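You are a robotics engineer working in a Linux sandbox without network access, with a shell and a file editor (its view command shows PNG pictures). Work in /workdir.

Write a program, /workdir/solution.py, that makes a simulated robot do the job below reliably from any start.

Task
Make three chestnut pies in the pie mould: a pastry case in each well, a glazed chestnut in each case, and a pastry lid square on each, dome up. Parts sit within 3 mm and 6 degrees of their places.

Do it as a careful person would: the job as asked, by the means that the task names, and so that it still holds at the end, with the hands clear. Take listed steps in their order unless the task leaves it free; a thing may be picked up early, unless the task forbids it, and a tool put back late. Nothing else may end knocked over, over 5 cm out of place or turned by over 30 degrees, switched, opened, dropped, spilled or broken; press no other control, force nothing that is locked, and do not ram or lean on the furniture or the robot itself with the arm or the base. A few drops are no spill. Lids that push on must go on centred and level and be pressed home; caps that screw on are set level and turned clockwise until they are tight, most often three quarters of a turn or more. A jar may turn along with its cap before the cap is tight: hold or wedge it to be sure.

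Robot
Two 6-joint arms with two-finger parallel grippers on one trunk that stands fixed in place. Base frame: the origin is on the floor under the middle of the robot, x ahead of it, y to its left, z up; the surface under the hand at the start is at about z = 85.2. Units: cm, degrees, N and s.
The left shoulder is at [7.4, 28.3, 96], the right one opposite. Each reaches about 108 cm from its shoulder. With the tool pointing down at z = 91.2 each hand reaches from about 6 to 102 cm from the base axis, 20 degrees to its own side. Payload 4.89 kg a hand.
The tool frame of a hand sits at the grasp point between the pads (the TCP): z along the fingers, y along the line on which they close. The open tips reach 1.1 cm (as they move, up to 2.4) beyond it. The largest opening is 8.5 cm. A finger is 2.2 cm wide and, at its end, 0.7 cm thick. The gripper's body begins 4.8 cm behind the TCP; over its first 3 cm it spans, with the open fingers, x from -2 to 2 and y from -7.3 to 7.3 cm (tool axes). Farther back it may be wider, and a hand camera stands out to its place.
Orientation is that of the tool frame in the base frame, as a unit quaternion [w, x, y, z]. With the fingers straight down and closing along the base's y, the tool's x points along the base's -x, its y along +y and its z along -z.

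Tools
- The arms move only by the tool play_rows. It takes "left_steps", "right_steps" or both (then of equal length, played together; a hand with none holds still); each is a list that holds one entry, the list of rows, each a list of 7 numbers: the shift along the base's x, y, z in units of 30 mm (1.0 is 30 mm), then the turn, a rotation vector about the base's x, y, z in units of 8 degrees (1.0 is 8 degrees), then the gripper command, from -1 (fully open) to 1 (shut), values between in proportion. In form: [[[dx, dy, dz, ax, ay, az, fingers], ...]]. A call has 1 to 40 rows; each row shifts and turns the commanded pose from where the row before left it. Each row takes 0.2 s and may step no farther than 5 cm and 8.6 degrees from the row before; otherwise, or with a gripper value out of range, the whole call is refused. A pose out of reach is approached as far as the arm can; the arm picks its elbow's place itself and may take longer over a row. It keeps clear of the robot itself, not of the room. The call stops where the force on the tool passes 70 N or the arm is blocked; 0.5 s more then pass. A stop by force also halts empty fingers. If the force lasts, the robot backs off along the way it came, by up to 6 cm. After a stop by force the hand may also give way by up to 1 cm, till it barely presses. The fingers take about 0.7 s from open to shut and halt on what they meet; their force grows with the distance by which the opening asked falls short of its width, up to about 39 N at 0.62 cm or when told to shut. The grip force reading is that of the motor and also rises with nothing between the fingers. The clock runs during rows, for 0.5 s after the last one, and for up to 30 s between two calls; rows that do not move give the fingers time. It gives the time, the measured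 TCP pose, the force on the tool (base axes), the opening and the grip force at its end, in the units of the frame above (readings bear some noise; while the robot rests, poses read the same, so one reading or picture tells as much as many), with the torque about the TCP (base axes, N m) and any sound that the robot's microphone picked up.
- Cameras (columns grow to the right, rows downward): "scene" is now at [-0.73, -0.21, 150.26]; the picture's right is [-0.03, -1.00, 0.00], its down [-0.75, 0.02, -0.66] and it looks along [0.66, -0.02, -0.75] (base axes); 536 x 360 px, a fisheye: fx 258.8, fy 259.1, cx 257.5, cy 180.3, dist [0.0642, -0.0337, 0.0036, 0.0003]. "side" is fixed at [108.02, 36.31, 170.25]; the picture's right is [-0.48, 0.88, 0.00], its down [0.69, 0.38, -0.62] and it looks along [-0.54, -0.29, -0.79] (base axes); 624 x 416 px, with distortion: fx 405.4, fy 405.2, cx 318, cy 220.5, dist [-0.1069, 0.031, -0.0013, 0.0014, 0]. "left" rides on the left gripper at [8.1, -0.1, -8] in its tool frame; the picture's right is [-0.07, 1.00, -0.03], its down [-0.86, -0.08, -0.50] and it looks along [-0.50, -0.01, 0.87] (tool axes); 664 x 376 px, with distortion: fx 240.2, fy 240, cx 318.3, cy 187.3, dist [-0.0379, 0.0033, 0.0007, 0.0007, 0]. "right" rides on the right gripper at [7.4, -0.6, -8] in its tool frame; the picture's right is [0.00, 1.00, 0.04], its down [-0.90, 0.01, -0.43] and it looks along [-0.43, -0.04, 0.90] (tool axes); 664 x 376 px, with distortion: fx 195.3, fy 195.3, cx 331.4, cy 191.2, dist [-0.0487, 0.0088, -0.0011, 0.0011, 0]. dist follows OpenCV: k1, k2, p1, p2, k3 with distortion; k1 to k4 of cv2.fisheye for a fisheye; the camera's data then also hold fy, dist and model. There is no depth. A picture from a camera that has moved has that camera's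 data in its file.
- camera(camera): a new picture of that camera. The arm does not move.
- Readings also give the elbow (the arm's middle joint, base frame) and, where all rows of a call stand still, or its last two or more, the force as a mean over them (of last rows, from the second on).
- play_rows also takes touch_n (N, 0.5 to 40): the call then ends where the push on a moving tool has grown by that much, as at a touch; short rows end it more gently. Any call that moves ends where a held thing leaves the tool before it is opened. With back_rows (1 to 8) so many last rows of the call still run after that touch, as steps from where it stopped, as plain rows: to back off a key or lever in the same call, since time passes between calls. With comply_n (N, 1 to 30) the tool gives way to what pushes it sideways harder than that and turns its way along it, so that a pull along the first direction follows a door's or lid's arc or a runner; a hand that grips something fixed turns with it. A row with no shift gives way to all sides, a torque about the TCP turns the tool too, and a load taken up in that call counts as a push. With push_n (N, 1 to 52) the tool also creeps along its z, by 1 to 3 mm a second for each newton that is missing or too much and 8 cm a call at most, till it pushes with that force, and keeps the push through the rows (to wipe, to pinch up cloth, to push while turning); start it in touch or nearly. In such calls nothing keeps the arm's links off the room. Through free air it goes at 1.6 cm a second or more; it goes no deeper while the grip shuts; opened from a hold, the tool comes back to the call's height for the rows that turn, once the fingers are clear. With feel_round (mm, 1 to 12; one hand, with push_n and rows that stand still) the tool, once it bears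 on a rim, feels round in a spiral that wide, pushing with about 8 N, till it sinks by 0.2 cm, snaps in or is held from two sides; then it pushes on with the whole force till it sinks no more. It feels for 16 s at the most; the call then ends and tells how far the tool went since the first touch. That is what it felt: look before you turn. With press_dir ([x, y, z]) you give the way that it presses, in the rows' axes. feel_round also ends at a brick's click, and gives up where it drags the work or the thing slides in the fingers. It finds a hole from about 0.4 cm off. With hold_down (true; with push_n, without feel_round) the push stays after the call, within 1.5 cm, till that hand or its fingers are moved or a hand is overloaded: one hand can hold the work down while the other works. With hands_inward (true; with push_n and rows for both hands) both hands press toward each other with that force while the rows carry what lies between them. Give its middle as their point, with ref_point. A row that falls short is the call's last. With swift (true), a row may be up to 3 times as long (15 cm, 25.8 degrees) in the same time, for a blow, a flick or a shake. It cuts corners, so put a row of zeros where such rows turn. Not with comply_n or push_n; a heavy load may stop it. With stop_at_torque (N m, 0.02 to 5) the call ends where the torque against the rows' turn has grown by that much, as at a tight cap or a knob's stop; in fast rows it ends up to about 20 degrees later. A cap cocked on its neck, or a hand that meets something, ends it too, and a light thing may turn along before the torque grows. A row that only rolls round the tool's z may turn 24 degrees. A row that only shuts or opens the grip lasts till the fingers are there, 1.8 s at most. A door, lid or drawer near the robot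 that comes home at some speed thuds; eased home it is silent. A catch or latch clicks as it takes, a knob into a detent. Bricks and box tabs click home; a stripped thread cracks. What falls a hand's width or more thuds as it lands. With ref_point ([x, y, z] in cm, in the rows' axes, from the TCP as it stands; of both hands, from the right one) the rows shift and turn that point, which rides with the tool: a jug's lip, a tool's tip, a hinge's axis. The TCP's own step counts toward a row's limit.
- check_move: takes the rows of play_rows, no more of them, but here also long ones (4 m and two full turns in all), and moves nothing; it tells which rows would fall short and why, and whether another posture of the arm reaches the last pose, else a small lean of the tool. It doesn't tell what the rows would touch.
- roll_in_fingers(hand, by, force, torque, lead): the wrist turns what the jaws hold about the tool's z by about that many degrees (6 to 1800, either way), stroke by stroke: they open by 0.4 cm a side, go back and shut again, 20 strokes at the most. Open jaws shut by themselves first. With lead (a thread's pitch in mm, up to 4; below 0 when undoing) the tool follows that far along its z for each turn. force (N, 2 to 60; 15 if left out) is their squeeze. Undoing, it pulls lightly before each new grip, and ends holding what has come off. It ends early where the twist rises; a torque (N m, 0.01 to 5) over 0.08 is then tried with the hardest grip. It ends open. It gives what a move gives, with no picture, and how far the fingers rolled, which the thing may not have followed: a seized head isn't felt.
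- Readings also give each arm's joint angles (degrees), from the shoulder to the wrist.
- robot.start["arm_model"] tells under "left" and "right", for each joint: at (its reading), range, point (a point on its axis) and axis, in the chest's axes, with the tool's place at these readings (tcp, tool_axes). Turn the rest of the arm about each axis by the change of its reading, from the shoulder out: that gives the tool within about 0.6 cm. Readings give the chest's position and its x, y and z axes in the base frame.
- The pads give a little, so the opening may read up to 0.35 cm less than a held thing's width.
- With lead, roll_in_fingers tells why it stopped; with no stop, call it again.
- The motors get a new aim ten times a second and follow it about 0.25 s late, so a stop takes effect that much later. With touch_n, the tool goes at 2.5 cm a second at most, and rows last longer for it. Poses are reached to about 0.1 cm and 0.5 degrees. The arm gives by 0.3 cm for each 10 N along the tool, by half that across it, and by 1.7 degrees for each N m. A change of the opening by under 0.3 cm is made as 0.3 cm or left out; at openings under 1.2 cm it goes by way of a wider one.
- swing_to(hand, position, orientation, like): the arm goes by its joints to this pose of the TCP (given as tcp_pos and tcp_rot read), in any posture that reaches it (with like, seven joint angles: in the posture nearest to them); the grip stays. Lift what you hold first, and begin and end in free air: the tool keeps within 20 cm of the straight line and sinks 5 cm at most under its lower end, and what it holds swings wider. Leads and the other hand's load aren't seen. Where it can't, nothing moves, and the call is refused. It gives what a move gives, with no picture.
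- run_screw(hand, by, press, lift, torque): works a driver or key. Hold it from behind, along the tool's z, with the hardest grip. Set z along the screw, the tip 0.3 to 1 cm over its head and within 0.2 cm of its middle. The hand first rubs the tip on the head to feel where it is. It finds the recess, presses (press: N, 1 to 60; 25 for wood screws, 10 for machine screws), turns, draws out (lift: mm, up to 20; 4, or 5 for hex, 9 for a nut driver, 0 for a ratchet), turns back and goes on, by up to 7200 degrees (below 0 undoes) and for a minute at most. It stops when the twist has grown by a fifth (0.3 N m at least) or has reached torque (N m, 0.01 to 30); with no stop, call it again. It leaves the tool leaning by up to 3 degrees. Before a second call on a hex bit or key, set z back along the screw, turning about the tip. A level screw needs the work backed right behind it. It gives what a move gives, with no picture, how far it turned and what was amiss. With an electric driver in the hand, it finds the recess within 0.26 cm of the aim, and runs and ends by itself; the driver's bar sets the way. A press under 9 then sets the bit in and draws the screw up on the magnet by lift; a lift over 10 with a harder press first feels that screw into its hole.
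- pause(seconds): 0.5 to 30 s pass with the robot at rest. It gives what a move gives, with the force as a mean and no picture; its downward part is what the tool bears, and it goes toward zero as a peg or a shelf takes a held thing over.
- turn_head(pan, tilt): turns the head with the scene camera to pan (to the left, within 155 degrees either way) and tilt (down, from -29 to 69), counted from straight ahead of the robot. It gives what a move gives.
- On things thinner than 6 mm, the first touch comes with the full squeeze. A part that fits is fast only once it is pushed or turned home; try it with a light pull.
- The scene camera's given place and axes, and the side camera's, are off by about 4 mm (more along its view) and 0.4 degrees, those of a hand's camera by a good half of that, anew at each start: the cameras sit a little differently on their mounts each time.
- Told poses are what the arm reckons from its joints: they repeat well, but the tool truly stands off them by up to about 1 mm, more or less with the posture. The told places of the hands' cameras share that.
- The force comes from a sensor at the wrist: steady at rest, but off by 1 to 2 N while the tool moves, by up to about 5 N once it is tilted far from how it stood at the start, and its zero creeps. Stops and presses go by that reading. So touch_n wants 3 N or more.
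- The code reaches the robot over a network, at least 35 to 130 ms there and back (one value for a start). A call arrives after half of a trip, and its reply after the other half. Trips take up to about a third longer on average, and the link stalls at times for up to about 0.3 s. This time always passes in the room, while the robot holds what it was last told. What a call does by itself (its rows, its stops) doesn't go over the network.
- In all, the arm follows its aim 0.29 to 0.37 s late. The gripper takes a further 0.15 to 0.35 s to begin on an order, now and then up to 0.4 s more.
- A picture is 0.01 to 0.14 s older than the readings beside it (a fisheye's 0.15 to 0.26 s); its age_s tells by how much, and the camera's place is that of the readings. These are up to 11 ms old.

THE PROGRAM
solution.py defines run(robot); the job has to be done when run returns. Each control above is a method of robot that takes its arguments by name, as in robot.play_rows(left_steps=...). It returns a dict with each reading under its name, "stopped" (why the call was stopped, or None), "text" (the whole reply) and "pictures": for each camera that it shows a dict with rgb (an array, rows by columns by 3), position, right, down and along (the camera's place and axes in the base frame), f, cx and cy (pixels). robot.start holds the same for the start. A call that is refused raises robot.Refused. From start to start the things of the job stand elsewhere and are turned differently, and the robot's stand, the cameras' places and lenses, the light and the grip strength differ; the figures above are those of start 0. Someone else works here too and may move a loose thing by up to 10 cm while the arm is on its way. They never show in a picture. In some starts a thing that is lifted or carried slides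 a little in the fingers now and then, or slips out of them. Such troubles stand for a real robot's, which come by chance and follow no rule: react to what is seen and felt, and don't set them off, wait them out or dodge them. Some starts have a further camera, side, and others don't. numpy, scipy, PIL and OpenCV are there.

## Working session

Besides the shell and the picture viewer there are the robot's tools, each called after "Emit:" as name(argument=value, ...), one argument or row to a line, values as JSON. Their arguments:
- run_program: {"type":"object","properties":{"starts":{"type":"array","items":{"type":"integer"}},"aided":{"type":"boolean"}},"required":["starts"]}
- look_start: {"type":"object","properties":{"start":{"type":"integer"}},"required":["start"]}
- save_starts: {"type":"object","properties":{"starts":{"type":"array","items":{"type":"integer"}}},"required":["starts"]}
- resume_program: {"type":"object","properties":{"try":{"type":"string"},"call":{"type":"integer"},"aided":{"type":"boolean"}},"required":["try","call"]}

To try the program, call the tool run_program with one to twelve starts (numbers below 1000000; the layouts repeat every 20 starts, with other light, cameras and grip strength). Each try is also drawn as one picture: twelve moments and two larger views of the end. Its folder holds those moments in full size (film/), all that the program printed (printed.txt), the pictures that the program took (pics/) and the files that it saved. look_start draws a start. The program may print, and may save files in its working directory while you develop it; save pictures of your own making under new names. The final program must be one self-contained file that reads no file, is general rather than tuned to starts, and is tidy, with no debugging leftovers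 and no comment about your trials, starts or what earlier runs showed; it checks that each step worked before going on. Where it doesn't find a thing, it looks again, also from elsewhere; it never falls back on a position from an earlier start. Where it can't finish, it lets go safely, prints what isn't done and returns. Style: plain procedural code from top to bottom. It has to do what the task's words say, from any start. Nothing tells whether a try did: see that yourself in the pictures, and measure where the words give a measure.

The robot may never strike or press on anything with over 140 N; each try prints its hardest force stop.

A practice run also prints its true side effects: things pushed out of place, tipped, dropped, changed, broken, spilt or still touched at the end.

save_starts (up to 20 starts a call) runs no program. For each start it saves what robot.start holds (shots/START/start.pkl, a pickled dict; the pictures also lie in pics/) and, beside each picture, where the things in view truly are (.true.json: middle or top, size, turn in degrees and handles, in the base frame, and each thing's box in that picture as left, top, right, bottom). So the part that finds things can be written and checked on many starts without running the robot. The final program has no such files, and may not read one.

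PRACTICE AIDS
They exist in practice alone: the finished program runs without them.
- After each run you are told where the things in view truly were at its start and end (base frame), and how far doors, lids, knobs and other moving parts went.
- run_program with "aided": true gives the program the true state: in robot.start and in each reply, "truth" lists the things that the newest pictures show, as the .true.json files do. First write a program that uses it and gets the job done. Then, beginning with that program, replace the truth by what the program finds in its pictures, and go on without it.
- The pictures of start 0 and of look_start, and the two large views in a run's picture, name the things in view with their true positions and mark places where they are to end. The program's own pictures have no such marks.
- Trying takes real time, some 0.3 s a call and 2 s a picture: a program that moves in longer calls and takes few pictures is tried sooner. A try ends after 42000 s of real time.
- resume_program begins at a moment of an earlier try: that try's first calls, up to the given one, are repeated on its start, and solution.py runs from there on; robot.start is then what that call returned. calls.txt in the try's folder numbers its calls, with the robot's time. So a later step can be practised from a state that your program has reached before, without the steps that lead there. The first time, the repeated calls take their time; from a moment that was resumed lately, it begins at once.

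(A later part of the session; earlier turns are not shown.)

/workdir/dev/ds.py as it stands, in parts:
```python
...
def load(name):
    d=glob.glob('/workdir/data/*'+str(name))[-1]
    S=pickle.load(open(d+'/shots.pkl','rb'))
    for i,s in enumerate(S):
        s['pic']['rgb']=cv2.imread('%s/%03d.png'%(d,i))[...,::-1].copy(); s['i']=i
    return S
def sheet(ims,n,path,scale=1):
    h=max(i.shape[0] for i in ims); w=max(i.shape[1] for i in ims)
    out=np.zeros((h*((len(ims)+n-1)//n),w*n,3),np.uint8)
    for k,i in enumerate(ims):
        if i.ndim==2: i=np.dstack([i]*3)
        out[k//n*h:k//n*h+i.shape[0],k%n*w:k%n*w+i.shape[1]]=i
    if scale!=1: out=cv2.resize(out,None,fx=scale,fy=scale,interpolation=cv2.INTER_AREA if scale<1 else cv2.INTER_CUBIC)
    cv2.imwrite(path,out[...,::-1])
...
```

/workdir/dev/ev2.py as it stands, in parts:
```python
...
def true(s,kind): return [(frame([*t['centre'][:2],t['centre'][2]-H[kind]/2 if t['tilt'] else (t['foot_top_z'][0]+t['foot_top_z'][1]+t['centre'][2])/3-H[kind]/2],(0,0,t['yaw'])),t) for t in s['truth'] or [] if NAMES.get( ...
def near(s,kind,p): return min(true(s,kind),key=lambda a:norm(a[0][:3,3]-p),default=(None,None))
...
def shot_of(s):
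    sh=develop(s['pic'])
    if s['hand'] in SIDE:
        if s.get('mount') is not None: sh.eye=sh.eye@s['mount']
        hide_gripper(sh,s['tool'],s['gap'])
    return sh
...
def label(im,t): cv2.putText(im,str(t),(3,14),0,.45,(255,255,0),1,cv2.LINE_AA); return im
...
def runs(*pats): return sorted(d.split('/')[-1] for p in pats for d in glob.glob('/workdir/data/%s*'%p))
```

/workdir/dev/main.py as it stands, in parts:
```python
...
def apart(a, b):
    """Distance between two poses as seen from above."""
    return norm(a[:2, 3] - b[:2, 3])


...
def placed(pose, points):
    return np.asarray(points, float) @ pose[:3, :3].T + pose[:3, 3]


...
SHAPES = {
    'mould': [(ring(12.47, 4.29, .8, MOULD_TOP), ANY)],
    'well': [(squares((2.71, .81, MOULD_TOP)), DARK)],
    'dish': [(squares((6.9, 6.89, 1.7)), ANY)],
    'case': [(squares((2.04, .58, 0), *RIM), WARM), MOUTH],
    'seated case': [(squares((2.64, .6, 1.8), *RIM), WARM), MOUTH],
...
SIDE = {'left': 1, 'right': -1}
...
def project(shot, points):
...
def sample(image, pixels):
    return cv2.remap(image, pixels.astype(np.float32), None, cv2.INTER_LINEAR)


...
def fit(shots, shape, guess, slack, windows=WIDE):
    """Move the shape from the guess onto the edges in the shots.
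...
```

```bash
cd /workdir && cat dev/dbg.py; cat dev/mk.sh; ls dev; ls runs | tail -30
```

```text
# ---- development wrappers
import os, pickle, functools, traceback
np.set_printoptions(precision=2, suppress=True, linewidth=170)
_D = Record(n=0, shots=[], job=None, log=open('log.txt', 'w'), ev=[], goal=None)
def _fmt(v):
    if isinstance(v, np.ndarray) and v.shape == (4, 4):
        T = v if v[2, 2] > 0 else v @ DOWN
        return '<%.2f %.2f %.2f y%.1f t%.1f>' % (*v[:3, 3], yaw_of(T), tilt_of(T))
    if isinstance(v, Record):
        if hasattr(v, 'outer'): return '%s o%.2f i%.2f s%.2f' % (_fmt(v.pose), v.outer, v.inner, v.seen)
        if hasattr(v, 'cost'): return 'way(%s c%.0f %s q%d lean%.0f w%d)' % (v.hand, v.cost, _fmt(v.pose), v.yaw, tilt_of(v.hold @ DOWN), v.well)
        if hasattr(v, 'likeness'): return '(%.0f %.0f %.2f)' % (*v.pose[:2, 3], v.likeness)
        return ''
    if isinstance(v, list): return '[' + ', '.join(_fmt(x) for x in v if not isinstance(x, tuple)) + ']'
    if isinstance(v, tuple): return ''
    if isinstance(v, float): return '%.2f' % v
    return str(v)
def _log(*a): _print('%.0f' % _D.job.readings['clock'], *a, file=_D.log, flush=True)
_print = print
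def print(*a):
    _log('PRINT', *a); _D.ev.append('[%s]' % ' '.join(map(str, a)).replace('trying again: ', '').replace('the ', '')[:42])
_BIG = 'bring pick place nudge adjust draw_inward put_back calibrate follow_mould find_mould review turn_over'.split()
def _wrap(name):
    if name not in globals(): return
    f = globals()[name]
    def g(*a, **k):
        if name in _BIG: _log(name.upper(), *[_fmt(x) for x in a])
        if name in _BIG and name not in ('pick', 'place'): _D.ev.append({'bring': a[1][:2] if name == 'bring' else '', 'review': '/', 'nudge': 'N', 'adjust': 'A', 'follow_mould': 'F', 'draw_inward': 'D', 'calibrate': 'C', 'find_mould': 'M'}.get(name, name[:4].upper()))
        r = f(*a, **k); j = _D.job
        if name in ('spot_parts', 'spot_mould', 'spot_dish', 'pick', 'place', 'check'):
            if not (name == 'spot_parts' and not r): _log('  ', name, a[1] if name == 'spot_parts' else '', '->', _fmt(r if name != 'spot_parts' else [x for x in r if quality(x) > .9]))
            if name in ('pick', 'place', 'check') and not r and _D.ev[-1] != 'D': _D.ev.append('!' + name)
        if name == 'in_hand': _log('   in_hand', _fmt(a[2].hold @ inv(r)), _fmt(_D.best)[-18:], reading(j, 'finger_gap'), reading(j, 'finger_force'))
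        if name == 'track_mould': _log('   track', r, _fmt(_D.last))
        if name == 'calibrate': _log('   calibrated', _fmt(j.mould), j.mounts[j.hand][:3, 3])
        if name == 'inspect': _log('   inspect', a[1:], _fmt(inv(seat(j, a[2])) @ r) if r is not None else None, _fmt(_D.last)[-37:], 'TRUE', _true(a[1], seat(j, a[2], a[1]), [_D.shots[-1]]))
        if name == 'move': _D.goal = a[1]
        if name == 'grip': _log('   grip %.2f' % a[1], reading(j, 'finger_gap'), reading(j, 'finger_force'), reading(j, 'ft_force'), _fmt(tool(j)), 'err', (tool(j) - _D.goal)[:3, 3])
        if name == 'play' and r:
            _log('   STOP', r[:70], reading(j, 'ft_force'), _fmt(tool(j)), reading(j, 'finger_gap'), reading(j, 'finger_force'))
            if abs(np.array(a[1])).max() and _D.ev[-2:] != ['C', 'F']: _D.ev.append('slip' if 'left the tool' in r else 'touch')
        if name == 'fit':
            _D.last = r
            if _D.best is None or quality(r) > quality(_D.best): _D.best = r
        return r
    globals()[name] = g
def _true(kind, at, shots):
    for s in shots[::-1]:
        T = s['truth'] or []; M = [t for t in T if t['name'] == 'pie mould']
        P = [t for t in T if t['name'].endswith(kind) and norm(np.array(t['centre'][:2]) - at[:2, 3]) < 2.5]
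        if M and P:
            yaw = M[0]['yaw'] + np.clip(wrap(yaw_of(at) - M[0]['yaw'], 180), -.5, .5); yaw = yaw_of(at) + wrap(yaw - yaw_of(at), 180)
            d = placed(inv(frame(M[0]['centre'], (0, 0, yaw))), P[0]['centre']); d[0] = wrap(d[0], 8.2); d[2] -= {'case': .75, 'chestnut': .75, 'lid': 3.1}[kind]
            return np.r_[d, wrap(P[0]['yaw'] - yaw, 90), P[0]['tilt']]
for _n in _BIG + 'spot_parts spot_mould spot_dish check in_hand track_mould inspect grip play fit move'.split(): _wrap(_n)
_use, _run = use, run
def use(job, hand): _D.job = job; _use(job, hand)
def run(robot):
    d = '/workdir/data/' + os.path.basename(os.getcwd()); os.makedirs(d, exist_ok=True)
    def camera(camera):
        r = robot.camera(camera=camera); p = r['pictures'][camera]; j = _D.job; _D.best = None
        cv2.imwrite('%s/%03d.png' % (d, len(_D.shots)), p['rgb'][..., ::-1])
        tag = [f.name for f in traceback.extract_stack() if f.name not in ('g', 'camera', 'snap', 'look', '<listcomp>')][-1]
        _log('  pic', len(_D.shots), tag)
        _D.shots.append(dict(tag=tag, hand=camera, pic={k: v for k, v in p.items() if k != 'rgb'}, truth=r.get('truth'), tool=tool(j), gap=reading(j, 'finger_gap'), mount=j.mounts.get(camera), mould=j.mould.copy(), wells=[dict(w) for w in j.wells]))
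        pickle.dump(_D.shots, open(d + '/shots.pkl', 'wb'))
        return r
    _run(Record(start=robot.start, Refused=robot.Refused, play_rows=robot.play_rows, pause=robot.pause, camera=camera))
    _print(' '.join(_D.ev)[:900]); j = _D.job; camera('scene'); out = []; ok = True
    for k in PARTS:
        for w in range(3):
            t = _true(k, seat(j, w), _D.shots)
            out.append('--' if t is None else '%.2f' % norm(t[:3]) + ('/y%.0f' % t[3] if abs(t[3]) > 3 else '') + ('/t%d' % t[4] if t[4] else ''))
            ok &= t is not None and norm(t[:3]) < .3 and t[4] < 6 and (k == 'chestnut' or abs(t[3]) < 6)
        out.append('|')
    _print('OK' if ok else 'BAD', *out, len(_D.shots), 'pics')
cd /workdir; cat dev/main.py dev/dbg.py > solution.py; python -c "import ast;ast.parse(open('solution.py').read())"
aid.py
base.py
cam.py
col.py
dbg.py
ds.py
e1.py
e2.py
e3.py
e4.py
e5.py
e6.py
e7.py
e8.py
e9.py
ev.py
ev2.py
main.py
main_v1.py
mk.sh
old
opt.py
reach.py
shape.json
shape_0.0.json
shape_0.7.json
shape_0.85.json
shape_1.0.json
shape_2.0.json
shape_3.0.json
shape_old.json
shp.py
t1.py
t10.py
t11.py
t12.py
t13.py
t14.py
t15.py
t2.py
t3.py
t4.py
t5.py
t6.py
t7.py
t8.py
t9.py
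vis.py
009_start0
010_start0
011_start0
012_start1
012_start2
012_start3
012_start6
013_start0
014_start0
015_start0
016_start0
016_start20
017_start20
017_start3
018_start101
018_start104
018_start106
018_start108
018_start109
018_start119
019_start200
019_start219
020_start219
021_start219
022_start219
023_start200
024_start200
024_start201
024_start208
024_start219
```

```bash
cd /workdir && for r in 014_start0 015_start0 016_start0 016_start20 017_start20 017_start3; do echo == $r; cat runs/$r/printed.txt | cut -c1-200 | head -40; done; cat dev/e7.py dev/e8.py | head -150
```

```text
== 014_start0
1 0.8 1.1 2.7 3.1 (0.30 0.00 -0.9 t0) (-0.40 0.10 -1.1 t0) (-0.20 0.00 -1.1 t0) (-0.10 -0.10 -1.1 t0) (-0.40 0.20 -1.1 t0) (-0.30 -0.11 -1.1 t0) (-0.30 -0.10 -1.1 t0)
1 0.8 1.1 2.7 5 (-0.30 0.10 -1.2 t0) (-0.30 0.20 -1.1 t0) (-0.30 -0.10 -1.1 t0) (-0.30 -0.10 -1.1 t0) (-0.20 -0.10 -1.2 t0) (-0.20 0.00 -1.1 t0) (-0.20 -0.10 -1.1 t0)
   short [-0.02  0.04 -0.25] 
   short [-0.03  0.03 -0.26] 
1 0.8 1.1 2.3 3.1 (-0.20 -0.10 -1.1 t0) (-0.40 -0.10 -1.1 t0) (-0.10 0.00 -1.1 t0) (-0.20 0.00 -1.1 t0) (-0.30 -0.11 -1.1 t0) (-0.20 -0.10 -1.1 t0) (-0.40 -0.20 -1.2 t0)
   short [-0.02  0.06 -0.25] 
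   short [-0.04  0.02 -0.3 ] 
   short [-0.01  0.03 -0.27] 
   short [-0.03  0.03 -0.27] 
   short [ 0.01  0.02 -0.29] 
   short [-0.01  0.02 -0.26] 
   short [ 0.01  0.02 -0.26] 
   short [-0.03  0.03 -0.32] 
   short [-0.02  0.01 -0.27] 
   short [ 0.    0.01 -0.27] 
   short [ 0.    0.01 -0.26] 
   short [-0.05  0.06 -0.27] 
   short [-0.04  0.04 -0.32] 
   short [-0.05  0.03 -0.31] 
   short [-0.04  0.   -0.31] 
   short [-0.05  0.03 -0.33] 
1 0.95 1.0 2.7 3.1 (-0.40 -0.10 -1.0 t0) (-0.10 -0.10 -0.9 t0) (-0.20 -0.10 -1.0 t0) (-0.20 -0.10 -1.1 t0) (-0.30 -0.10 -1.0 t0) (-0.20 -0.10 -1.0 t0) (-0.20 -0.10 -1.0 t0)
   short [ 0.02 -0.01 -0.32] 
   short [-0.01  0.02 -0.35] 
   short [ 0.    0.03 -0.32] 
   short [-0.04  0.04 -0.31] 
   short [-0.04  0.02 -0.38] 
   short [ 0.01 -0.03 -0.32] 
   short [-0.04 -0.01 -0.39] 
   short [-0.04  0.   -0.4 ] 
   short [ 0.   -0.03 -0.31] 
   short [-0.01 -0.01 -0.34] 
   short [-0.02 -0.01 -0.42] 
   short [ 0.   -0.02 -0.33] 
   short [-0.03  0.01 -0.33] 
   short [-0.03  0.   -0.44] 
   short [-0.01  0.02 -0.4 ] 
   short [-0.03  0.03 -0.37] 
   short [-0.06  0.03 -0.48] 
   short [ 0.01  0.   -0.44] 
== 015_start0
0 0 0 (0.00 0.40 -0.9 y91) (0.20 -0.40 -1.0 y90) (0.10 -0.30 -1.0 y89) (0.10 -0.40 -1.1 y88) (0.10 -0.30 -1.0 y94)
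60 0 0 (0.06 0.50 -1.0 y92) (0.01 -0.22 -1.1 y92) (0.06 -0.31 -1.0 y89) (0.11 -0.40 -1.0 y91) (0.15 -0.26 -1.0 y89)
-60 0 0 (0.11 -0.41 -1.0 y91) (0.04 -0.14 -1.0 y90) (0.02 -0.36 -1.1 y89) (0.04 -0.14 -1.0 y90) (0.03 0.45 -1.0 y91)
0 0 3 (0.00 -0.20 -1.1 y90) (0.10 -0.40 -1.1 y90) (0.10 -0.30 -1.1 y88) (0.10 -0.40 -1.1 y90) (0.10 -0.40 -1.1 y90)
0 0 -3 (0.00 -0.40 -1.1 y90) (0.10 -0.40 -1.1 y88) (-0.10 -0.50 -1.0 y88) (0.20 -0.60 -1.1 y93) (0.10 -0.20 -1.1 y87)
0 0 8 (0.00 0.60 -1.0 y92) (0.10 -0.20 -1.0 y88) (0.10 -0.30 -1.1 y90) (0.10 -0.20 -1.0 y88) (0.10 -0.10 -1.1 y89)
0 0 -8 (0.00 -0.30 -1.1 y89) (0.10 -0.50 -1.0 y89) (0.10 -0.30 -1.0 y89) (0.10 -0.30 -1.1 y93) (0.10 -0.50 -1.0 y90)
0 6 0 (0.20 -0.60 -1.1 y95) (0.00 -0.30 -1.0 y91) (0.00 -0.20 -1.0 y90) (-0.10 -0.30 -1.1 y90) (0.00 -0.40 -1.1 y91)
0 -6 0 (0.30 -0.40 -1.0 y89) (0.30 -0.50 -1.1 y89) (0.30 -0.50 -1.1 y90) (0.30 -0.40 -1.0 y90) (0.20 -0.30 -1.1 y90)
0 15 0 (-0.20 -0.20 -1.0 y93) (-0.20 -0.20 -1.1 y91) (-0.10 -0.20 -1.0 y92) (-0.30 -0.10 -1.0 y88) (-0.30 -0.20 -1.1 y91)
0 -15 0 (0.80 -0.40 -1.1 y97) (0.80 -0.40 -1.1 y97) (0.60 -0.10 -1.0 y90) (1.00 -0.40 -1.1 y99) (0.60 -0.50 -1.0 y88)
0 30 0 (-1.10 0.10 -1.0 y88) (-0.90 0.20 -1.0 y88) (-1.20 -0.20 -1.0 y82) (-1.20 -0.20 -1.0 y79) (-1.10 -0.40 -1.0 y87)
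0 -30 0 (1.40 -0.40 -1.0 y104) (1.50 -0.30 -1.1 y102) (1.00 0.10 -1.1 y82) (1.40 -0.30 -1.1 y98) (1.40 -0.60 -1.1 y104)
== 016_start0
0.7 0 0 2.85 (0.1 -0.4 t1) (0.2 -0.7 t1) (0.3 -0.5 t0) (0.2 -0.4 t0) (0.5 -0.4 t1) (0.1 -0.2 t0)
0.7 4 0 2.89 (0.0 0.0 t4) (0.0 0.0 t4) (0.3 0.1 t4) (0.3 0.1 t4) (0.3 0.1 t4) (0.0 0.0 t3)
0.7 8 0 2.85 (-0.0 0.4 t8) (0.1 0.3 t8) (-0.0 0.3 t8) (-0.0 0.4 t8) (0.1 0.3 t8) (-0.0 0.5 t7)
0.7 -4 0 2.89 (0.1 -0.2 t4) (-0.0 0.4 t4) (0.0 -0.6 t4) (0.1 -0.6 t5) (0.3 -0.6 t4) (0.0 -0.2 t4)
0.7 -8 0 2.89 (0.1 -0.3 t8) (0.1 -0.5 t9) (0.2 -0.5 t8) (0.1 -0.3 t8) (0.0 -0.3 t8) (0.1 -0.3 t8)
0.7 -12 0 2.89 (0.0 -0.4 t12) (0.1 -0.6 t12) (-0.0 0.3 t12) (0.1 -0.6 t12) (0.0 -0.7 t13) (0.1 -0.4 t13)
0.85 0 0 2.81 (0.1 0.0 t0) (0.1 -0.1 t0) (0.2 -0.2 t0) (0.1 -0.1 t0) (0.1 -0.4 t0) (0.0 -0.2 t0)
0.85 -6 0 2.81 (0.1 -0.3 t6) (0.1 -0.7 t6) (0.1 -0.3 t7) (0.2 -0.6 t7) (0.0 -0.4 t6) (0.1 -0.4 t6)
0.55 0 0 2.89 (-0.0 0.4 t0) (-0.0 0.4 t0) (0.1 0.3 t0) (-0.0 0.3 t1) (-0.0 0.3 t0) (-0.0 0.4 t0)
1.0 0 0 2.74 (0.0 0.0 t0) (0.1 0.0 t0) (0.1 0.1 t0) (0.1 0.1 t0) (0.0 0.0 t0) (0.0 0.0 t0)
== 016_start20
0.7 0 0 2.81 (0.0 -0.1 t1) (0.3 -0.3 t0) (0.4 -0.5 t0) (0.2 -0.2 t0) (0.2 -0.1 t0) (0.2 -0.1 t0)
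0.7 4 0 2.81 (0.2 0.5 t4) (0.2 0.0 t3) (0.0 0.0 t4) (0.2 0.3 t4) (0.2 0.4 t4) (0.2 0.6 t4)
0.7 8 0 2.81 (0.2 0.5 t8) (-0.0 0.5 t8) (0.0 0.0 t8) (0.1 0.4 t7) (0.1 0.4 t7) (0.1 0.4 t8)
0.7 -4 0 2.85 (0.0 -0.3 t4) (0.3 -0.6 t4) (0.3 -0.8 t4) (0.2 -0.4 t4) (0.1 -0.4 t4) (0.3 -0.6 t4)
0.7 -8 0 2.85 (0.0 -0.5 t8) (0.1 -0.5 t9) (0.1 -0.6 t8) (0.1 -0.4 t8) (0.0 -0.4 t8) (0.1 -0.3 t8)
0.7 -12 0 2.85 (0.0 -0.7 t12) (0.2 -0.4 t12) (0.1 -0.5 t12) (0.0 -0.5 t12) (0.0 -0.5 t12) (0.0 -0.5 t12)
0.85 0 0 2.77 (0.2 -0.3 t1) (0.1 0.0 t0) (0.3 -0.2 t0) (0.3 -0.1 t0) (0.2 -0.1 t0) (0.2 -0.1 t0)
0.85 -6 0 2.77 (0.2 -0.1 t0) (0.1 -0.4 t6) (0.1 -0.5 t6) (0.2 -0.5 t6) (0.2 -0.5 t0) (0.2 -0.5 t0)
0.55 0 0 2.89 (0.1 0.6 t0) (-0.0 0.7 t0) (-0.0 0.5 t0) (0.1 0.7 t1) (-0.1 0.5 t0) (-0.0 0.4 t0)
1.0 0 0 2.73 (-0.0 0.4 t0) (-0.0 0.4 t0) (-0.0 0.4 t0) (-0.0 0.4 t0) (-0.0 0.4 t0) (-0.0 0.4 t0)
== 017_start20
start (0.22 -0.03 y0 t0|case 0.00 0.00)
0 0.9 [-0.1, 0.3, 0.7] [0.2, -0.4, 0.3] (0.22 -0.03 y0 t0|case 0.00 0.00) (0.22 -0.03 y0 t0|case 0.00 0.00)
180 1.2 [-0.5, -0.2, 0.6] [0.0, -0.2, 0.7] (0.22 -0.03 y0 t0|case 0.00 0.00) (0.22 -0.03 y0 t0|case 0.00 0.00)
180 0.9 [-0.1, -0.2, 1.0] [0.0, 0.3, 0.3] (0.22 -0.03 y0 t0|case 0.00 0.00) (0.22 -0.03 y0 t0|case 0.00 0.00)
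0 1.2 [-0.5, 0.0, 0.7] [-0.1, 0.0, 0.5] (0.22 -0.03 y0 t0|case 0.00 0.00) (0.22 -0.03 y0 t0|case 0.00 0.00)
90 0.7 [0.1, 0.2, 0.4] [0.2, 0.5, 0.0] (0.14 0.02 y0 t0|case 0.00 0.00) (0.14 0.02 y0 t0|case 0.00 0.00)
90 0.4 [-0.2, -0.1, 0.8] [0.0, 0.2, 0.1] (0.19 -0.25 y-1 t0|case -0.03 -0.22) (0.19 -0.25 y-1 t0|case -0.03 -0.22)
270 1.35 [-0.2, -0.1, 0.7] [0.4, -0.1, 0.7] (0.19 -0.25 y-1 t0|case -0.03 -0.22) (0.19 -0.25 y-1 t0|case -0.03 -0.22)
270 1.0 [-0.1, 0.5, 0.6] [-0.6, 0.0, 0.5] (0.20 0.11 y-1 t0|case -0.03 -0.22) (0.20 0.11 y-1 t0|case -0.03 -0.22)
90 0.8 [-0.2, 0.4, 0.9] [0.2, 0.6, 0.7] (0.17 0.25 y-1 t0|case 0.00 0.00) (0.17 0.25 y-1 t0|case 0.00 0.00)
0 0.9 [0.2, 0.1, 0.4] [-0.1, 0.0, 0.5] (0.17 0.25 y-1 t0|case 0.00 0.00) (0.17 0.25 y-1 t0|case 0.00 0.00)
180 1.2 [-0.1, 0.1, 0.7] [-0.2, 0.1, 0.3] (0.17 0.25 y-1 t0|case 0.00 0.00) (0.17 0.25 y-1 t0|case 0.00 0.00)
== 017_start3
start (-0.21 -0.08 y0 t0|case 0.00 0.00)
0 0.9 [0.2, 0.3, -0.3] [-0.1, 0.1, 0.5] (-0.21 -0.08 y0 t0|case 0.00 0.00) (-0.21 -0.08 y0 t0|case 0.00 0.00)
180 1.2 [-0.5, -0.1, 0.4] [0.9, 0.5, 0.0] (-0.21 -0.08 y1 t0|case 0.00 0.00) (-0.21 -0.08 y1 t0|case 0.00 0.00)
180 0.9 [0.1, -0.3, 0.6] [0.6, 0.2, -0.1] (0.07 -0.07 y1 t0|case 0.00 0.00) (0.07 -0.07 y1 t0|case 0.00 0.00)
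0 1.2 [0.6, 0.0, 0.4] [-0.3, 0.7, -0.2] (0.07 -0.07 y0 t0|case 0.00 0.00) (0.07 -0.07 y0 t0|case 0.00 0.00)
90 0.7 [-0.2, 0.4, 0.4] [0.2, -0.3, 0.1] (0.07 -0.07 y0 t0|case 0.00 0.00) (0.07 -0.07 y0 t0|case 0.00 0.00)
90 0.4 [0.4, -0.1, 0.4] [1.0, -0.8, 0.0] (0.08 -0.35 y1 t0|case 0.01 -0.28) (0.08 -0.21 y0 t0|case 0.00 -0.14)
270 1.35 [0.4, 0.2, 0.4] [0.3, 0.3, -0.3] (0.08 -0.21 y0 t0|case 0.00 -0.14) (0.08 -0.21 y0 t0|case 0.00 -0.14)
270 1.0 [0.4, 0.5, 0.5] [-0.1, 0.6, 0.7] (0.14 0.15 y0 t0|case 0.00 -0.14) (0.14 0.15 y0 t0|case 0.00 -0.14)
90 0.8 [0.0, 0.1, 0.3] [0.1, -0.1, 0.5] (0.13 0.29 y0 t0|case 0.00 0.00) (0.13 0.29 y0 t0|case 0.00 0.00)
0 0.9 [0.5, 0.4, 0.8] [0.5, 0.0, 0.2] (0.13 0.29 y0 t0|case 0.00 0.00) (0.13 0.29 y0 t0|case 0.00 0.00)
180 1.2 [0.2, 0.0, 0.5] [0.6, 0.6, -0.5] (0.06 0.21 y0 t0|case 0.00 0.00) (0.06 0.21 y0 t0|case 0.00 0.00)

def job(s):
    M=true(s,'mould')[0][0]; table=M[2,3]
    h='left'; park(s,'right'); P=true(s,'nut')[0][0]; W=frame((68,24.6,table+.6))
    first=True; ask=2.7; op=3.1
    for ht,roll,pitch in ((.7,0,0),(.7,4,0),(.7,8,0),(.7,-4,0),(.7,-8,0),(.7,-12,0),(.85,0,0),(.85,-6,0),(.55,0,0),(1.0,0,0)):
        out=[]; drop=2.5-.5-ht
        for rep in range(6):
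            cur(s); P,t=nearest(s,'nut',P[:3,3])
            assert P[2,3]>table-.2 and t['tilt']<5,t
            G=frame((0,0,ht+tip(2.9)))@DOWN; A=P
            if abs(yaw_of(A))>90: G=frame(rv=(0,0,180))@G
            A=A@G; s.gap[h]=3.8
            if first: travel(s,h,up(A,2),table+9); Y=frame(rv=(0,0,round(t['yaw']/180)*180))
            move(s,h,up(A,1.8),A,step=1); move(s,h,gap=ask); g=s.r[h+'_finger_gap']
            B=W@Y@frame((0,0,drop+ht),(roll,pitch,0))@frame((0,0,-ht))@G
            if first: travel(s,h,up(B,2),table+9); first=False
            move(s,h,lifted(A,B[2,3]) if np.linalg.norm(A[:2,3]-B[:2,3])<3 else B,B,step=1); cur(s); Q0,t0=nearest(s,'nut',W[:3,3])
            move(s,h,gap=op); move(s,h,up(B,1.5)); cur(s); P,t=nearest(s,'nut',W[:3,3])
            d=Y[:3,:3].T@(np.array(t['centre'])-W[:3,3]); out.append('(%.1f %.1f t%d)'%(*d[:2],t0['tilt']))
        print(ht,roll,pitch,g,*out)

def job(s):
    M=true(s,'mould')[0][0]; table=M[2,3]
    todo={k:[T for T,_ in true(s,k)] for k in ('case','nut','lid')}
    for h in SIDE: park(s,h)
    quick_case(s,1,todo['case'][0],M)
    cur(s); P,t=nearest(s,'nut',todo['nut'][0][:3,3]); W=nearest(s,'case',M[:3,3])[0]
    c,h,k,m,lean=plan(s,'nut',P,W); use(s,h)
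    G=grasp('nut',lean); A=P@frame(rv=(0,0,90*k))@G
    travel(s,h,up(A,2),table+9); move(s,h,gap=3.6); move(s,h,A,step=.6); move(s,h,gap=2.7)
    B=W@frame((0,0,2.9-.5-.8),(0,0,90*m))@G
    travel(s,h,up(B,2),table+8); move(s,h,B,step=.6); move(s,h,gap=3.1); move(s,h,gap=2.7); move(s,h,up(B,2)); cur(s)
    Q,t=nearest(s,'nut',W[:3,3]); N=W@frame(rv=(0,0,90*round(wrap(yaw_of(Q)-yaw_of(W))/90)))
    def state():
        cur(s); Q,t=nearest(s,'nut',W[:3,3]); C=nearest(s,'case',W[:3,3])[0]
        return '(%.2f %.2f y%d t%d|case %.2f %.2f)'%(*(np.linalg.inv(N)@Q)[:2,3],wrap(yaw_of(Q)-yaw_of(N)),t['tilt'],*(np.linalg.inv(N)@C)[:2,3])
    print('start',state()); g=1.45; move(s,h,gap=g)
    for side,d in ((0,.9),(180,1.2),(180,.9),(0,1.2),(90,.7),(90,.4),(270,1.35),(270,1.0),(90,.8),(0,.9),(180,1.2)):
        def at(back,depth):
            T=N@frame(rv=(0,0,side))@frame((back+.7+g/2,0,2.9-depth+tip(g)),(0,0,90))
            if abs(arm(h,T@DOWN)[1])>90: T=T@frame(rv=(0,0,180))
            return T@DOWN
        move(s,h,at(1.42,-.5)); move(s,h,at(1.42,.9),step=.2); F0=s.r[h+'_ft_force']; move(s,h,at(d,.9),step=.15); F1=s.r[h+'_ft_force']; a=state()
        move(s,h,at(d+.15,-.5),step=.5); print(side,d,F0,F1,a,state())
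```

```bash
cd /workdir && cat dev/base.py | head -150; cat dev/e9.py
```

```text
import numpy as np, pickle, time, os, sys
from scipy.spatial.transform import Rotation as Rot
class S: pass
st=S()
def note(r):
    st.r={**getattr(st,'r',{}),**r}
    if r.get('truth'):
        st.truth=r['truth']
    return r
def pose(h):
    q=st.r[h+'_tcp_rot']
    return np.array(st.r[h+'_tcp_pos'],float), Rot.from_quat([q[1],q[2],q[3],q[0]])
def down(yaw,pitch=0,roll=0):
    return Rot.from_euler('z',yaw,degrees=True)*Rot.from_euler('y',pitch,degrees=True)*Rot.from_euler('x',roll,degrees=True)*Rot.from_quat([0,1,0,0])
def cmd(g): return float(np.clip(1-2*g/8.5,-1,1))
def tip(g): return 1.1+np.sqrt(5.75**2-(g/2-.55)**2)-4.4
def move(h,p=None,R=None,gap=None,step=4.,hold=0,**kw):
    p0,R0=pose(h)
    p=p0 if p is None else np.array(p,float); R=R0 if R is None else R
    if gap is not None: st.gap[h]=gap
    rv=(R*R0.inv()).as_rotvec(degrees=True)
    n=int(max(1,np.ceil(np.linalg.norm(p-p0)/step),np.ceil(np.linalg.norm(rv)/8)))
    row=[*map(float,(p-p0)/n/3),*map(float,rv/n/8),cmd(st.gap[h])]
    rows=[row]*n+[[0]*6+[cmd(st.gap[h])]]*hold
    while rows:
        note(st.robot.play_rows(**{h+'_steps':[rows[:40]]},**kw)); rows=rows[40:]
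    return st.r
def show(h,tag=''):
    r=st.r
    print(tag,'t',r['clock'],'p',r[h+'_tcp_pos'],'F',r[h+'_ft_force'],'gap',r[h+'_finger_gap'],'gf',r[h+'_finger_force'],r['stopped'])
def snap(h,tag):
    r=note(st.robot.camera(camera=h))
    st.shots.append(dict(tag=tag,hand=h,pic=r['pictures'][h],truth=r.get('truth'),pos=st.r.get(h+'_tcp_pos'),rot=st.r.get(h+'_tcp_rot'),gap=st.r.get(h+'_finger_gap')))
    return r
def begin(robot):
    st.robot=robot; st.gap={'left':8.5,'right':8.5}; st.shots=[]; note(robot.start)
def things(name):
    T=st.truth
    if isinstance(T,dict): T=T['things']
    return [t for t in T if t['name']==name]
def finish():
    pickle.dump(st.shots,open('shots.pkl','wb'))

import os, cv2
def snap(s,h,tag):
    if tag in ('down','shut','lift','set'):
        s.truth=s.r['truth'] if 'truth' in s.r else s.truth; return
    r=s.robot.camera(camera=h); s.truth=r['truth']; s.r['truth']=r['truth']
    d='/workdir/data/'+os.path.basename(os.getcwd()); os.makedirs(d,exist_ok=True)
    cv2.imwrite('%s/%03d.png'%(d,len(s.shots)),r['pictures'][h]['rgb'][...,::-1])
    s.shots.append(dict(tag=tag,kind=getattr(s,'kind',None),hand=h,pic={k:v for k,v in r['pictures'][h].items() if k!='rgb'},truth=r['truth'],tool=tool(s,h) if h in SIDE else None,gap=s.r.get(h+'_finger_gap')))
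    pickle.dump(s.shots,open(d+'/shots.pkl','wb'))
def job(s):
    M=true(s,'mould')[0][0]; table=M[2,3]; T0=s.truth
    todo={k:[T for T,_ in true(s,k)] for k in ('case','nut','lid')}
    for h in SIDE:
        for x in (62,34):
            move(s,h,frame((x,24*SIDE[h],122))@DOWN); snap(s,h,'survey')
        park(s,h)
    snap(s,'scene','scene')
    done=set(); log=[]
    for kind in ('case','nut','lid'):
        sp=SPEC[kind]; s.kind=kind
        for i,P in enumerate(todo[kind]):
          for attempt in range(4):
            W=M@frame((8*(i-1),0,0))
            c,h,k,m,lean=plan(s,kind,P,up(W,sp.seat)); use(s,h)
            if h not in done:
                done.add(h)
                for roll,ht in ((0,28),(-80,22),(0,17),(80,22)):
                    travel(s,h,view(s,h,M[:3,3],roll,ht),table+9); snap(s,h,'calib')
            travel(s,h,view(s,h,P[:3,3],0,21),table+11); snap(s,h,'look')
            P2,t=nearest(s,kind,P[:3,3])
            if np.linalg.norm(P2[:3,3]-P[:3,3])>.5: print('  MOVED before look',kind,i,(P2[:3,3]-P[:3,3]).round(1))
            P=P2; M=true(s,'mould')[0][0] if true(s,'mould') else M
            c,h2,k,m,lean=plan(s,kind,P,up(W,sp.seat))
            if h2!=h: continue
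            G=grasp(kind,lean); A=P@frame(rv=(0,0,90*k))@G
            travel(s,h,up(A,H[kind]-sp.grip+1.2),table+9); snap(s,h,'pre')
            P2,t=nearest(s,kind,P[:3,3])
            if np.linalg.norm(P2[:3,3]-P[:3,3])>.4: print('  MOVED before pre',kind,i,(P2[:3,3]-P[:3,3]).round(1)); P=P2; continue
            move(s,h,gap=sp.w+(1.0 if kind!='nut' else .6)); move(s,h,A,step=1.); snap(s,h,'down')
            P2,t=nearest(s,kind,P[:3,3])
            if np.linalg.norm(P2[:3,3]-P[:3,3])>.4: print('  MOVED in descent',kind,i,(P2[:3,3]-P[:3,3]).round(1)); P=P2; continue
            move(s,h,gap=sp.ask); gp,gf=s.r[h+'_finger_gap'],s.r[h+'_finger_force']; snap(s,h,'shut')
            def held(tag):
                snap(s,h,tag); T=tool(s,h); E=T@np.linalg.inv(G); Q,t=nearest(s,kind,E[:3,3])
                d=(np.linalg.inv(E)@Q)[:3,3]; dy=wrap(yaw_of(Q)-yaw_of(E),90)
                if tag=='near' and (np.abs(d).max()>.17 or t['tilt']>2 or abs(dy)>2): print('   ',kind,i,tag,'off',d.round(2),'yaw %.0f'%dy,'tilt',t['tilt'],'gap',s.r[h+'_finger_gap'],s.r[h+'_finger_force'])
                return np.linalg.norm(d)<2.2,Q,d
            zc=A[2,3]-P[2,3]+table+(6.3 if kind=='lid' else 4.8)
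            move(s,h,lifted(A,zc),step=2); ok,P,d=held('lift')
            if ok:
                B=W@frame((0,0,sp.seat),(0,0,90*m))@G
                V=lifted(B@frame((-3.5,0,0)),zc)
                move(s,h,V,step=3); ok,P,d=held('over')
            if ok:
                M2=true(s,'mould')[0][0]
                if np.linalg.norm(M2[:3,3]-M[:3,3])>.3: print('  MOULD MOVED',M2[:3,3]-M[:3,3])
                M=M2; W=M@frame((8*(i-1),0,0))
                B=W@frame((0,0,sp.seat),(0,0,90*m))@frame(-d*(np.abs(d)>.12))@G
                move(s,h,lifted(B,zc),up(B,2.4 if kind=='case' else 1.6 if kind=='nut' else .6),step=2); ok,P,d=held('near')
            if not ok:
                move(s,h,gap=8.5); note(s,s.robot.pause(seconds=1)); snap(s,h,'lost'); P,t=nearest(s,kind,P[:3,3]); print('  LOST',kind,i,fmt(t),t['foot_top_z'],'table',table); continue
            move(s,h,B,step=.6); F=s.r[h+'_ft_force']
            if kind=='nut': move(s,h,gap=3.1); move(s,h,gap=2.7)
            else: move(s,h,gap=sp.w+.9)
            move(s,h,up(B,3),step=1.5); move(s,h,gap=8.5); snap(s,h,'post')
            move(s,h,view(s,h,up(W,2)[:3,3],arm(h,B)[1],17),gap=8.5); snap(s,h,'check')
            Q,t=nearest(s,kind,up(W,sp.seat)[:3,3]); M=true(s,'mould')[0][0]; d=(np.linalg.inv(M@frame((8*(i-1),0,0)))@Q)[:3,3]
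            log.append('%s%d%s%s %.2f,%.2f,%.1f y%d t%d'%(kind[0],i,h[0],lean or '',*d,wrap(yaw_of(Q)-yaw_of(M),90),t['tilt']))
            break
    travel(s,h,view(s,h,M[:3,3],0,24),table+11); snap(s,h,'final'); park(s,h); snap(s,'scene','scene')
    print('; '.join(log))
SPEC['nut'].seat=2.0; SPEC['nut'].ask=2.7
```

```bash
cd /workdir/dev && cat ds.py ev2.py t15.py; ls ../data
```

```text
import pickle, glob, cv2, numpy as np, os
def load(name):
    d=glob.glob('/workdir/data/*'+str(name))[-1]
    S=pickle.load(open(d+'/shots.pkl','rb'))
    for i,s in enumerate(S):
        s['pic']['rgb']=cv2.imread('%s/%03d.png'%(d,i))[...,::-1].copy(); s['i']=i
    return S
def sheet(ims,n,path,scale=1):
    h=max(i.shape[0] for i in ims); w=max(i.shape[1] for i in ims)
    out=np.zeros((h*((len(ims)+n-1)//n),w*n,3),np.uint8)
    for k,i in enumerate(ims):
        if i.ndim==2: i=np.dstack([i]*3)
        out[k//n*h:k//n*h+i.shape[0],k%n*w:k%n*w+i.shape[1]]=i
    if scale!=1: out=cv2.resize(out,None,fx=scale,fy=scale,interpolation=cv2.INTER_AREA if scale<1 else cv2.INTER_CUBIC)
    cv2.imwrite(path,out[...,::-1])
import json
def starts():
    for d in sorted(glob.glob('/workdir/shots/*'),key=lambda d:int(d.split('/')[-1])):
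        st=pickle.load(open(d+'/start.pkl','rb'))
        for c,p in st['pictures'].items():
            yield dict(start=int(d.split('/')[-1]),hand=c,pic=p,tag='start',truth=json.load(open('%s/pics/000_%s.true.json'%(d,c)))['things'],r=st)
from ds import *; import main; from main import *
np.set_printoptions(precision=2,suppress=True,linewidth=170)
NAMES={'pastry case':'case','pastry lid':'lid','glazed chestnut':'chestnut','pie mould':'mould','shallow chestnut dish':'dish'}
H={'case':2.9,'lid':1.8,'chestnut':2.1,'mould':2.2,'dish':1.7}
def true(s,kind): return [(frame([*t['centre'][:2],t['centre'][2]-H[kind]/2 if t['tilt'] else (t['foot_top_z'][0]+t['foot_top_z'][1]+t['centre'][2])/3-H[kind]/2],(0,0,t['yaw'])),t) for t in s['truth'] or [] if NAMES.get(t['name'])==kind]
def near(s,kind,p): return min(true(s,kind),key=lambda a:norm(a[0][:3,3]-p),default=(None,None))
def F(T): return '<%.2f %.2f %.2f y%.1f t%.1f>' % (*T[:3, 3], yaw_of(T), tilt_of(T))
def shot_of(s):
    sh=develop(s['pic'])
    if s['hand'] in SIDE:
        if s.get('mount') is not None: sh.eye=sh.eye@s['mount']
        hide_gripper(sh,s['tool'],s['gap'])
    return sh
def job_of(s): return Record(mould=s['mould'],wells=s['wells'],counters={},hand=s['hand'])
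def overlay(sh,shape,T,size=300,pad=.8,window=.16):
    E=[edges(sh,b,t,window) for b,t in moved(T,shape)]; uv=np.vstack([project(sh,e.points) for e in E]); w=np.concatenate([e.weight for e in E])
    c=(uv.min(0)+uv.max(0))/2; z=size/(2*pad*(uv.max(0)-uv.min(0)).max()); A=np.c_[z*np.eye(2),size/2-z*c]
    im=cv2.warpAffine((255*(sh.lens['rgb']/255.)**.75).astype(np.uint8),A,(size,size),flags=cv2.INTER_CUBIC)
    for p,k in zip(uv*z+A[:,2],w): cv2.circle(im,tuple(int(16*x) for x in np.clip(p,-999,999)),14,(0,255,0) if k>.3 else (255,0,0),-1,cv2.LINE_AA,4)
    return im
def label(im,t): cv2.putText(im,str(t),(3,14),0,.45,(255,255,0),1,cv2.LINE_AA); return im
def true_wells(s,M):
    W=[{},{},{}]
    for i in range(3):
        for k in PARTS:
            for T,_ in true(s,k):
                d=(inv(M)@T)[:3,3]-(8.2*(i-1),0,PARTS[k].seat)
                if norm(d[:2])<1 and abs(d[2])<.4: W[i][k]=inv(M)@T
    return W
def calibrated(name):
    """all shots with mounts from the calibration views, height set by the truth"""
    S=load(name); mounts={}
    for h in SIDE:
        C=[s for s in S if s['tag'] in('calib',) and s['hand']==h]
        if not C:
            I=[s['i'] for s in S if s['tag']=='calibrate' and s['hand']==h]
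            if not I: continue
            C=S[I[-1]-3:I[-1]+1]
        sh=[shot_of({**s,'mount':None}) for s in C]; M=true(C[0],'mould')[0][0]
        f=fit(sh,mould_shape(Record(mould=M,wells=true_wells(C[0],M))),M,(2,2,1,0,0,10,.3,.3,.3,.25,.25,.25)); dz=M[2,3]-f.pose[2,3]
        mounts[h]=Record(m=f.mount@inv(sh[0].eye)@raised(sh[0].eye,dz),f=f,M=M,Mv=raised(f.pose,dz),dz=dz)
    for s in S:
        s['kind']={'nut':'chestnut'}.get(s.get('kind'),s.get('kind'))
        s['shot']=shot_of({**s,'mount':mounts[s['hand']].m if s['hand'] in mounts else None})
    return S,mounts
def runs(*pats): return sorted(d.split('/')[-1] for p in pats for d in glob.glob('/workdir/data/%s*'%p))
from ev2 import *; import sys
ims=[]
for n in runs(*sys.argv[1:]):
    S=load(n); c=0; E=[]
    for s in S:
        if s['tag']!='inspect': continue
        j=job_of(s); p=placed(s['tool'],(4,0,9)); w=min(range(3),key=lambda w:norm(seat(j,w)[:3,3]-p))
        if list(j.wells[w])!=['case']: continue
        sh=shot_of(s); track_mould(j,sh,w); T,t=near(s,'chestnut',p); M=true(s,'mould')[0][0]
        f=best_fit(sh,'chestnut',SHAPES['chestnut'],seat(j,w,'chestnut'),(1,1,0,0,0,40)); c+=1
        if not t['tilt']: E.append([*(spin(-yaw_of(s['tool']@DOWN))@(f.pose-T-j.mould+M))[:2,3],*(f.pose-T-j.mould+M)[:2,3],wrap(yaw_of(f.pose)-yaw_of(T)),f.outer])
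        if c%4==1 and c<20: ims.append(label(overlay(sh,SHAPES['chestnut'],f.pose,260,1.1),(n[-3:],s['i'])))
    print(n,len(E),np.mean(E,0),np.std(E,0))
sheet(ims[:20],5,'../v/a.png')
018_start101
018_start104
018_start106
018_start108
018_start109
018_start119
019_start200
019_start219
024_start200
024_start201
024_start208
024_start219
```

```bash
cd /workdir/dev && cat > t16.py <<'E'
# chestnut texture as seen on its top surface, in its true frame
from ev2 import *; import sys
ims=[]
def surface(n=41,r=1.5):
    x,y=np.meshgrid(np.linspace(-r,r,n),np.linspace(r,-r,n))
    half=np.interp(y,[-1.39,-1.27,-.96,-.52,.01,.59,1.09,1.41],[.61,1.02,1.36,1.5,1.46,1.19,.8,.33])
    z=.81+.85*np.sqrt(np.maximum(0,half**2-x**2))
    return np.stack([x,y,z],-1)
if __name__=='__main__':
  for n in runs('018','024'):
    S=load(n); got={}
    for s in S:
        if s['tag'] not in ('inspect','pick','bring') or s['hand'] not in SIDE: continue
        p=placed(s['tool'],(2,0,7)); T,t=near(s,'chestnut',p)
        if T is None or norm(T[:2,3]-p[:2])>4 or t['tilt']: continue
        if any(apart(L,T)<2 for L,_ in true(s,'lid')): continue
        if s['tag'] in got: continue
        sh=shot_of(s); f=fit([sh],SHAPES['chestnut'],T,(1,1,0,0,0,3)); got[s['tag']]=1
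        im=sample(sh.lens['rgb'],project(sh,placed(f.pose,surface(160))))
        ims.append(label((255*(im/255.)**.7).astype(np.uint8),n[-3:]+s['tag']))
  sheet(ims,7,'../v/a.png')
E
python t16.py
```

```text
(no output)
```

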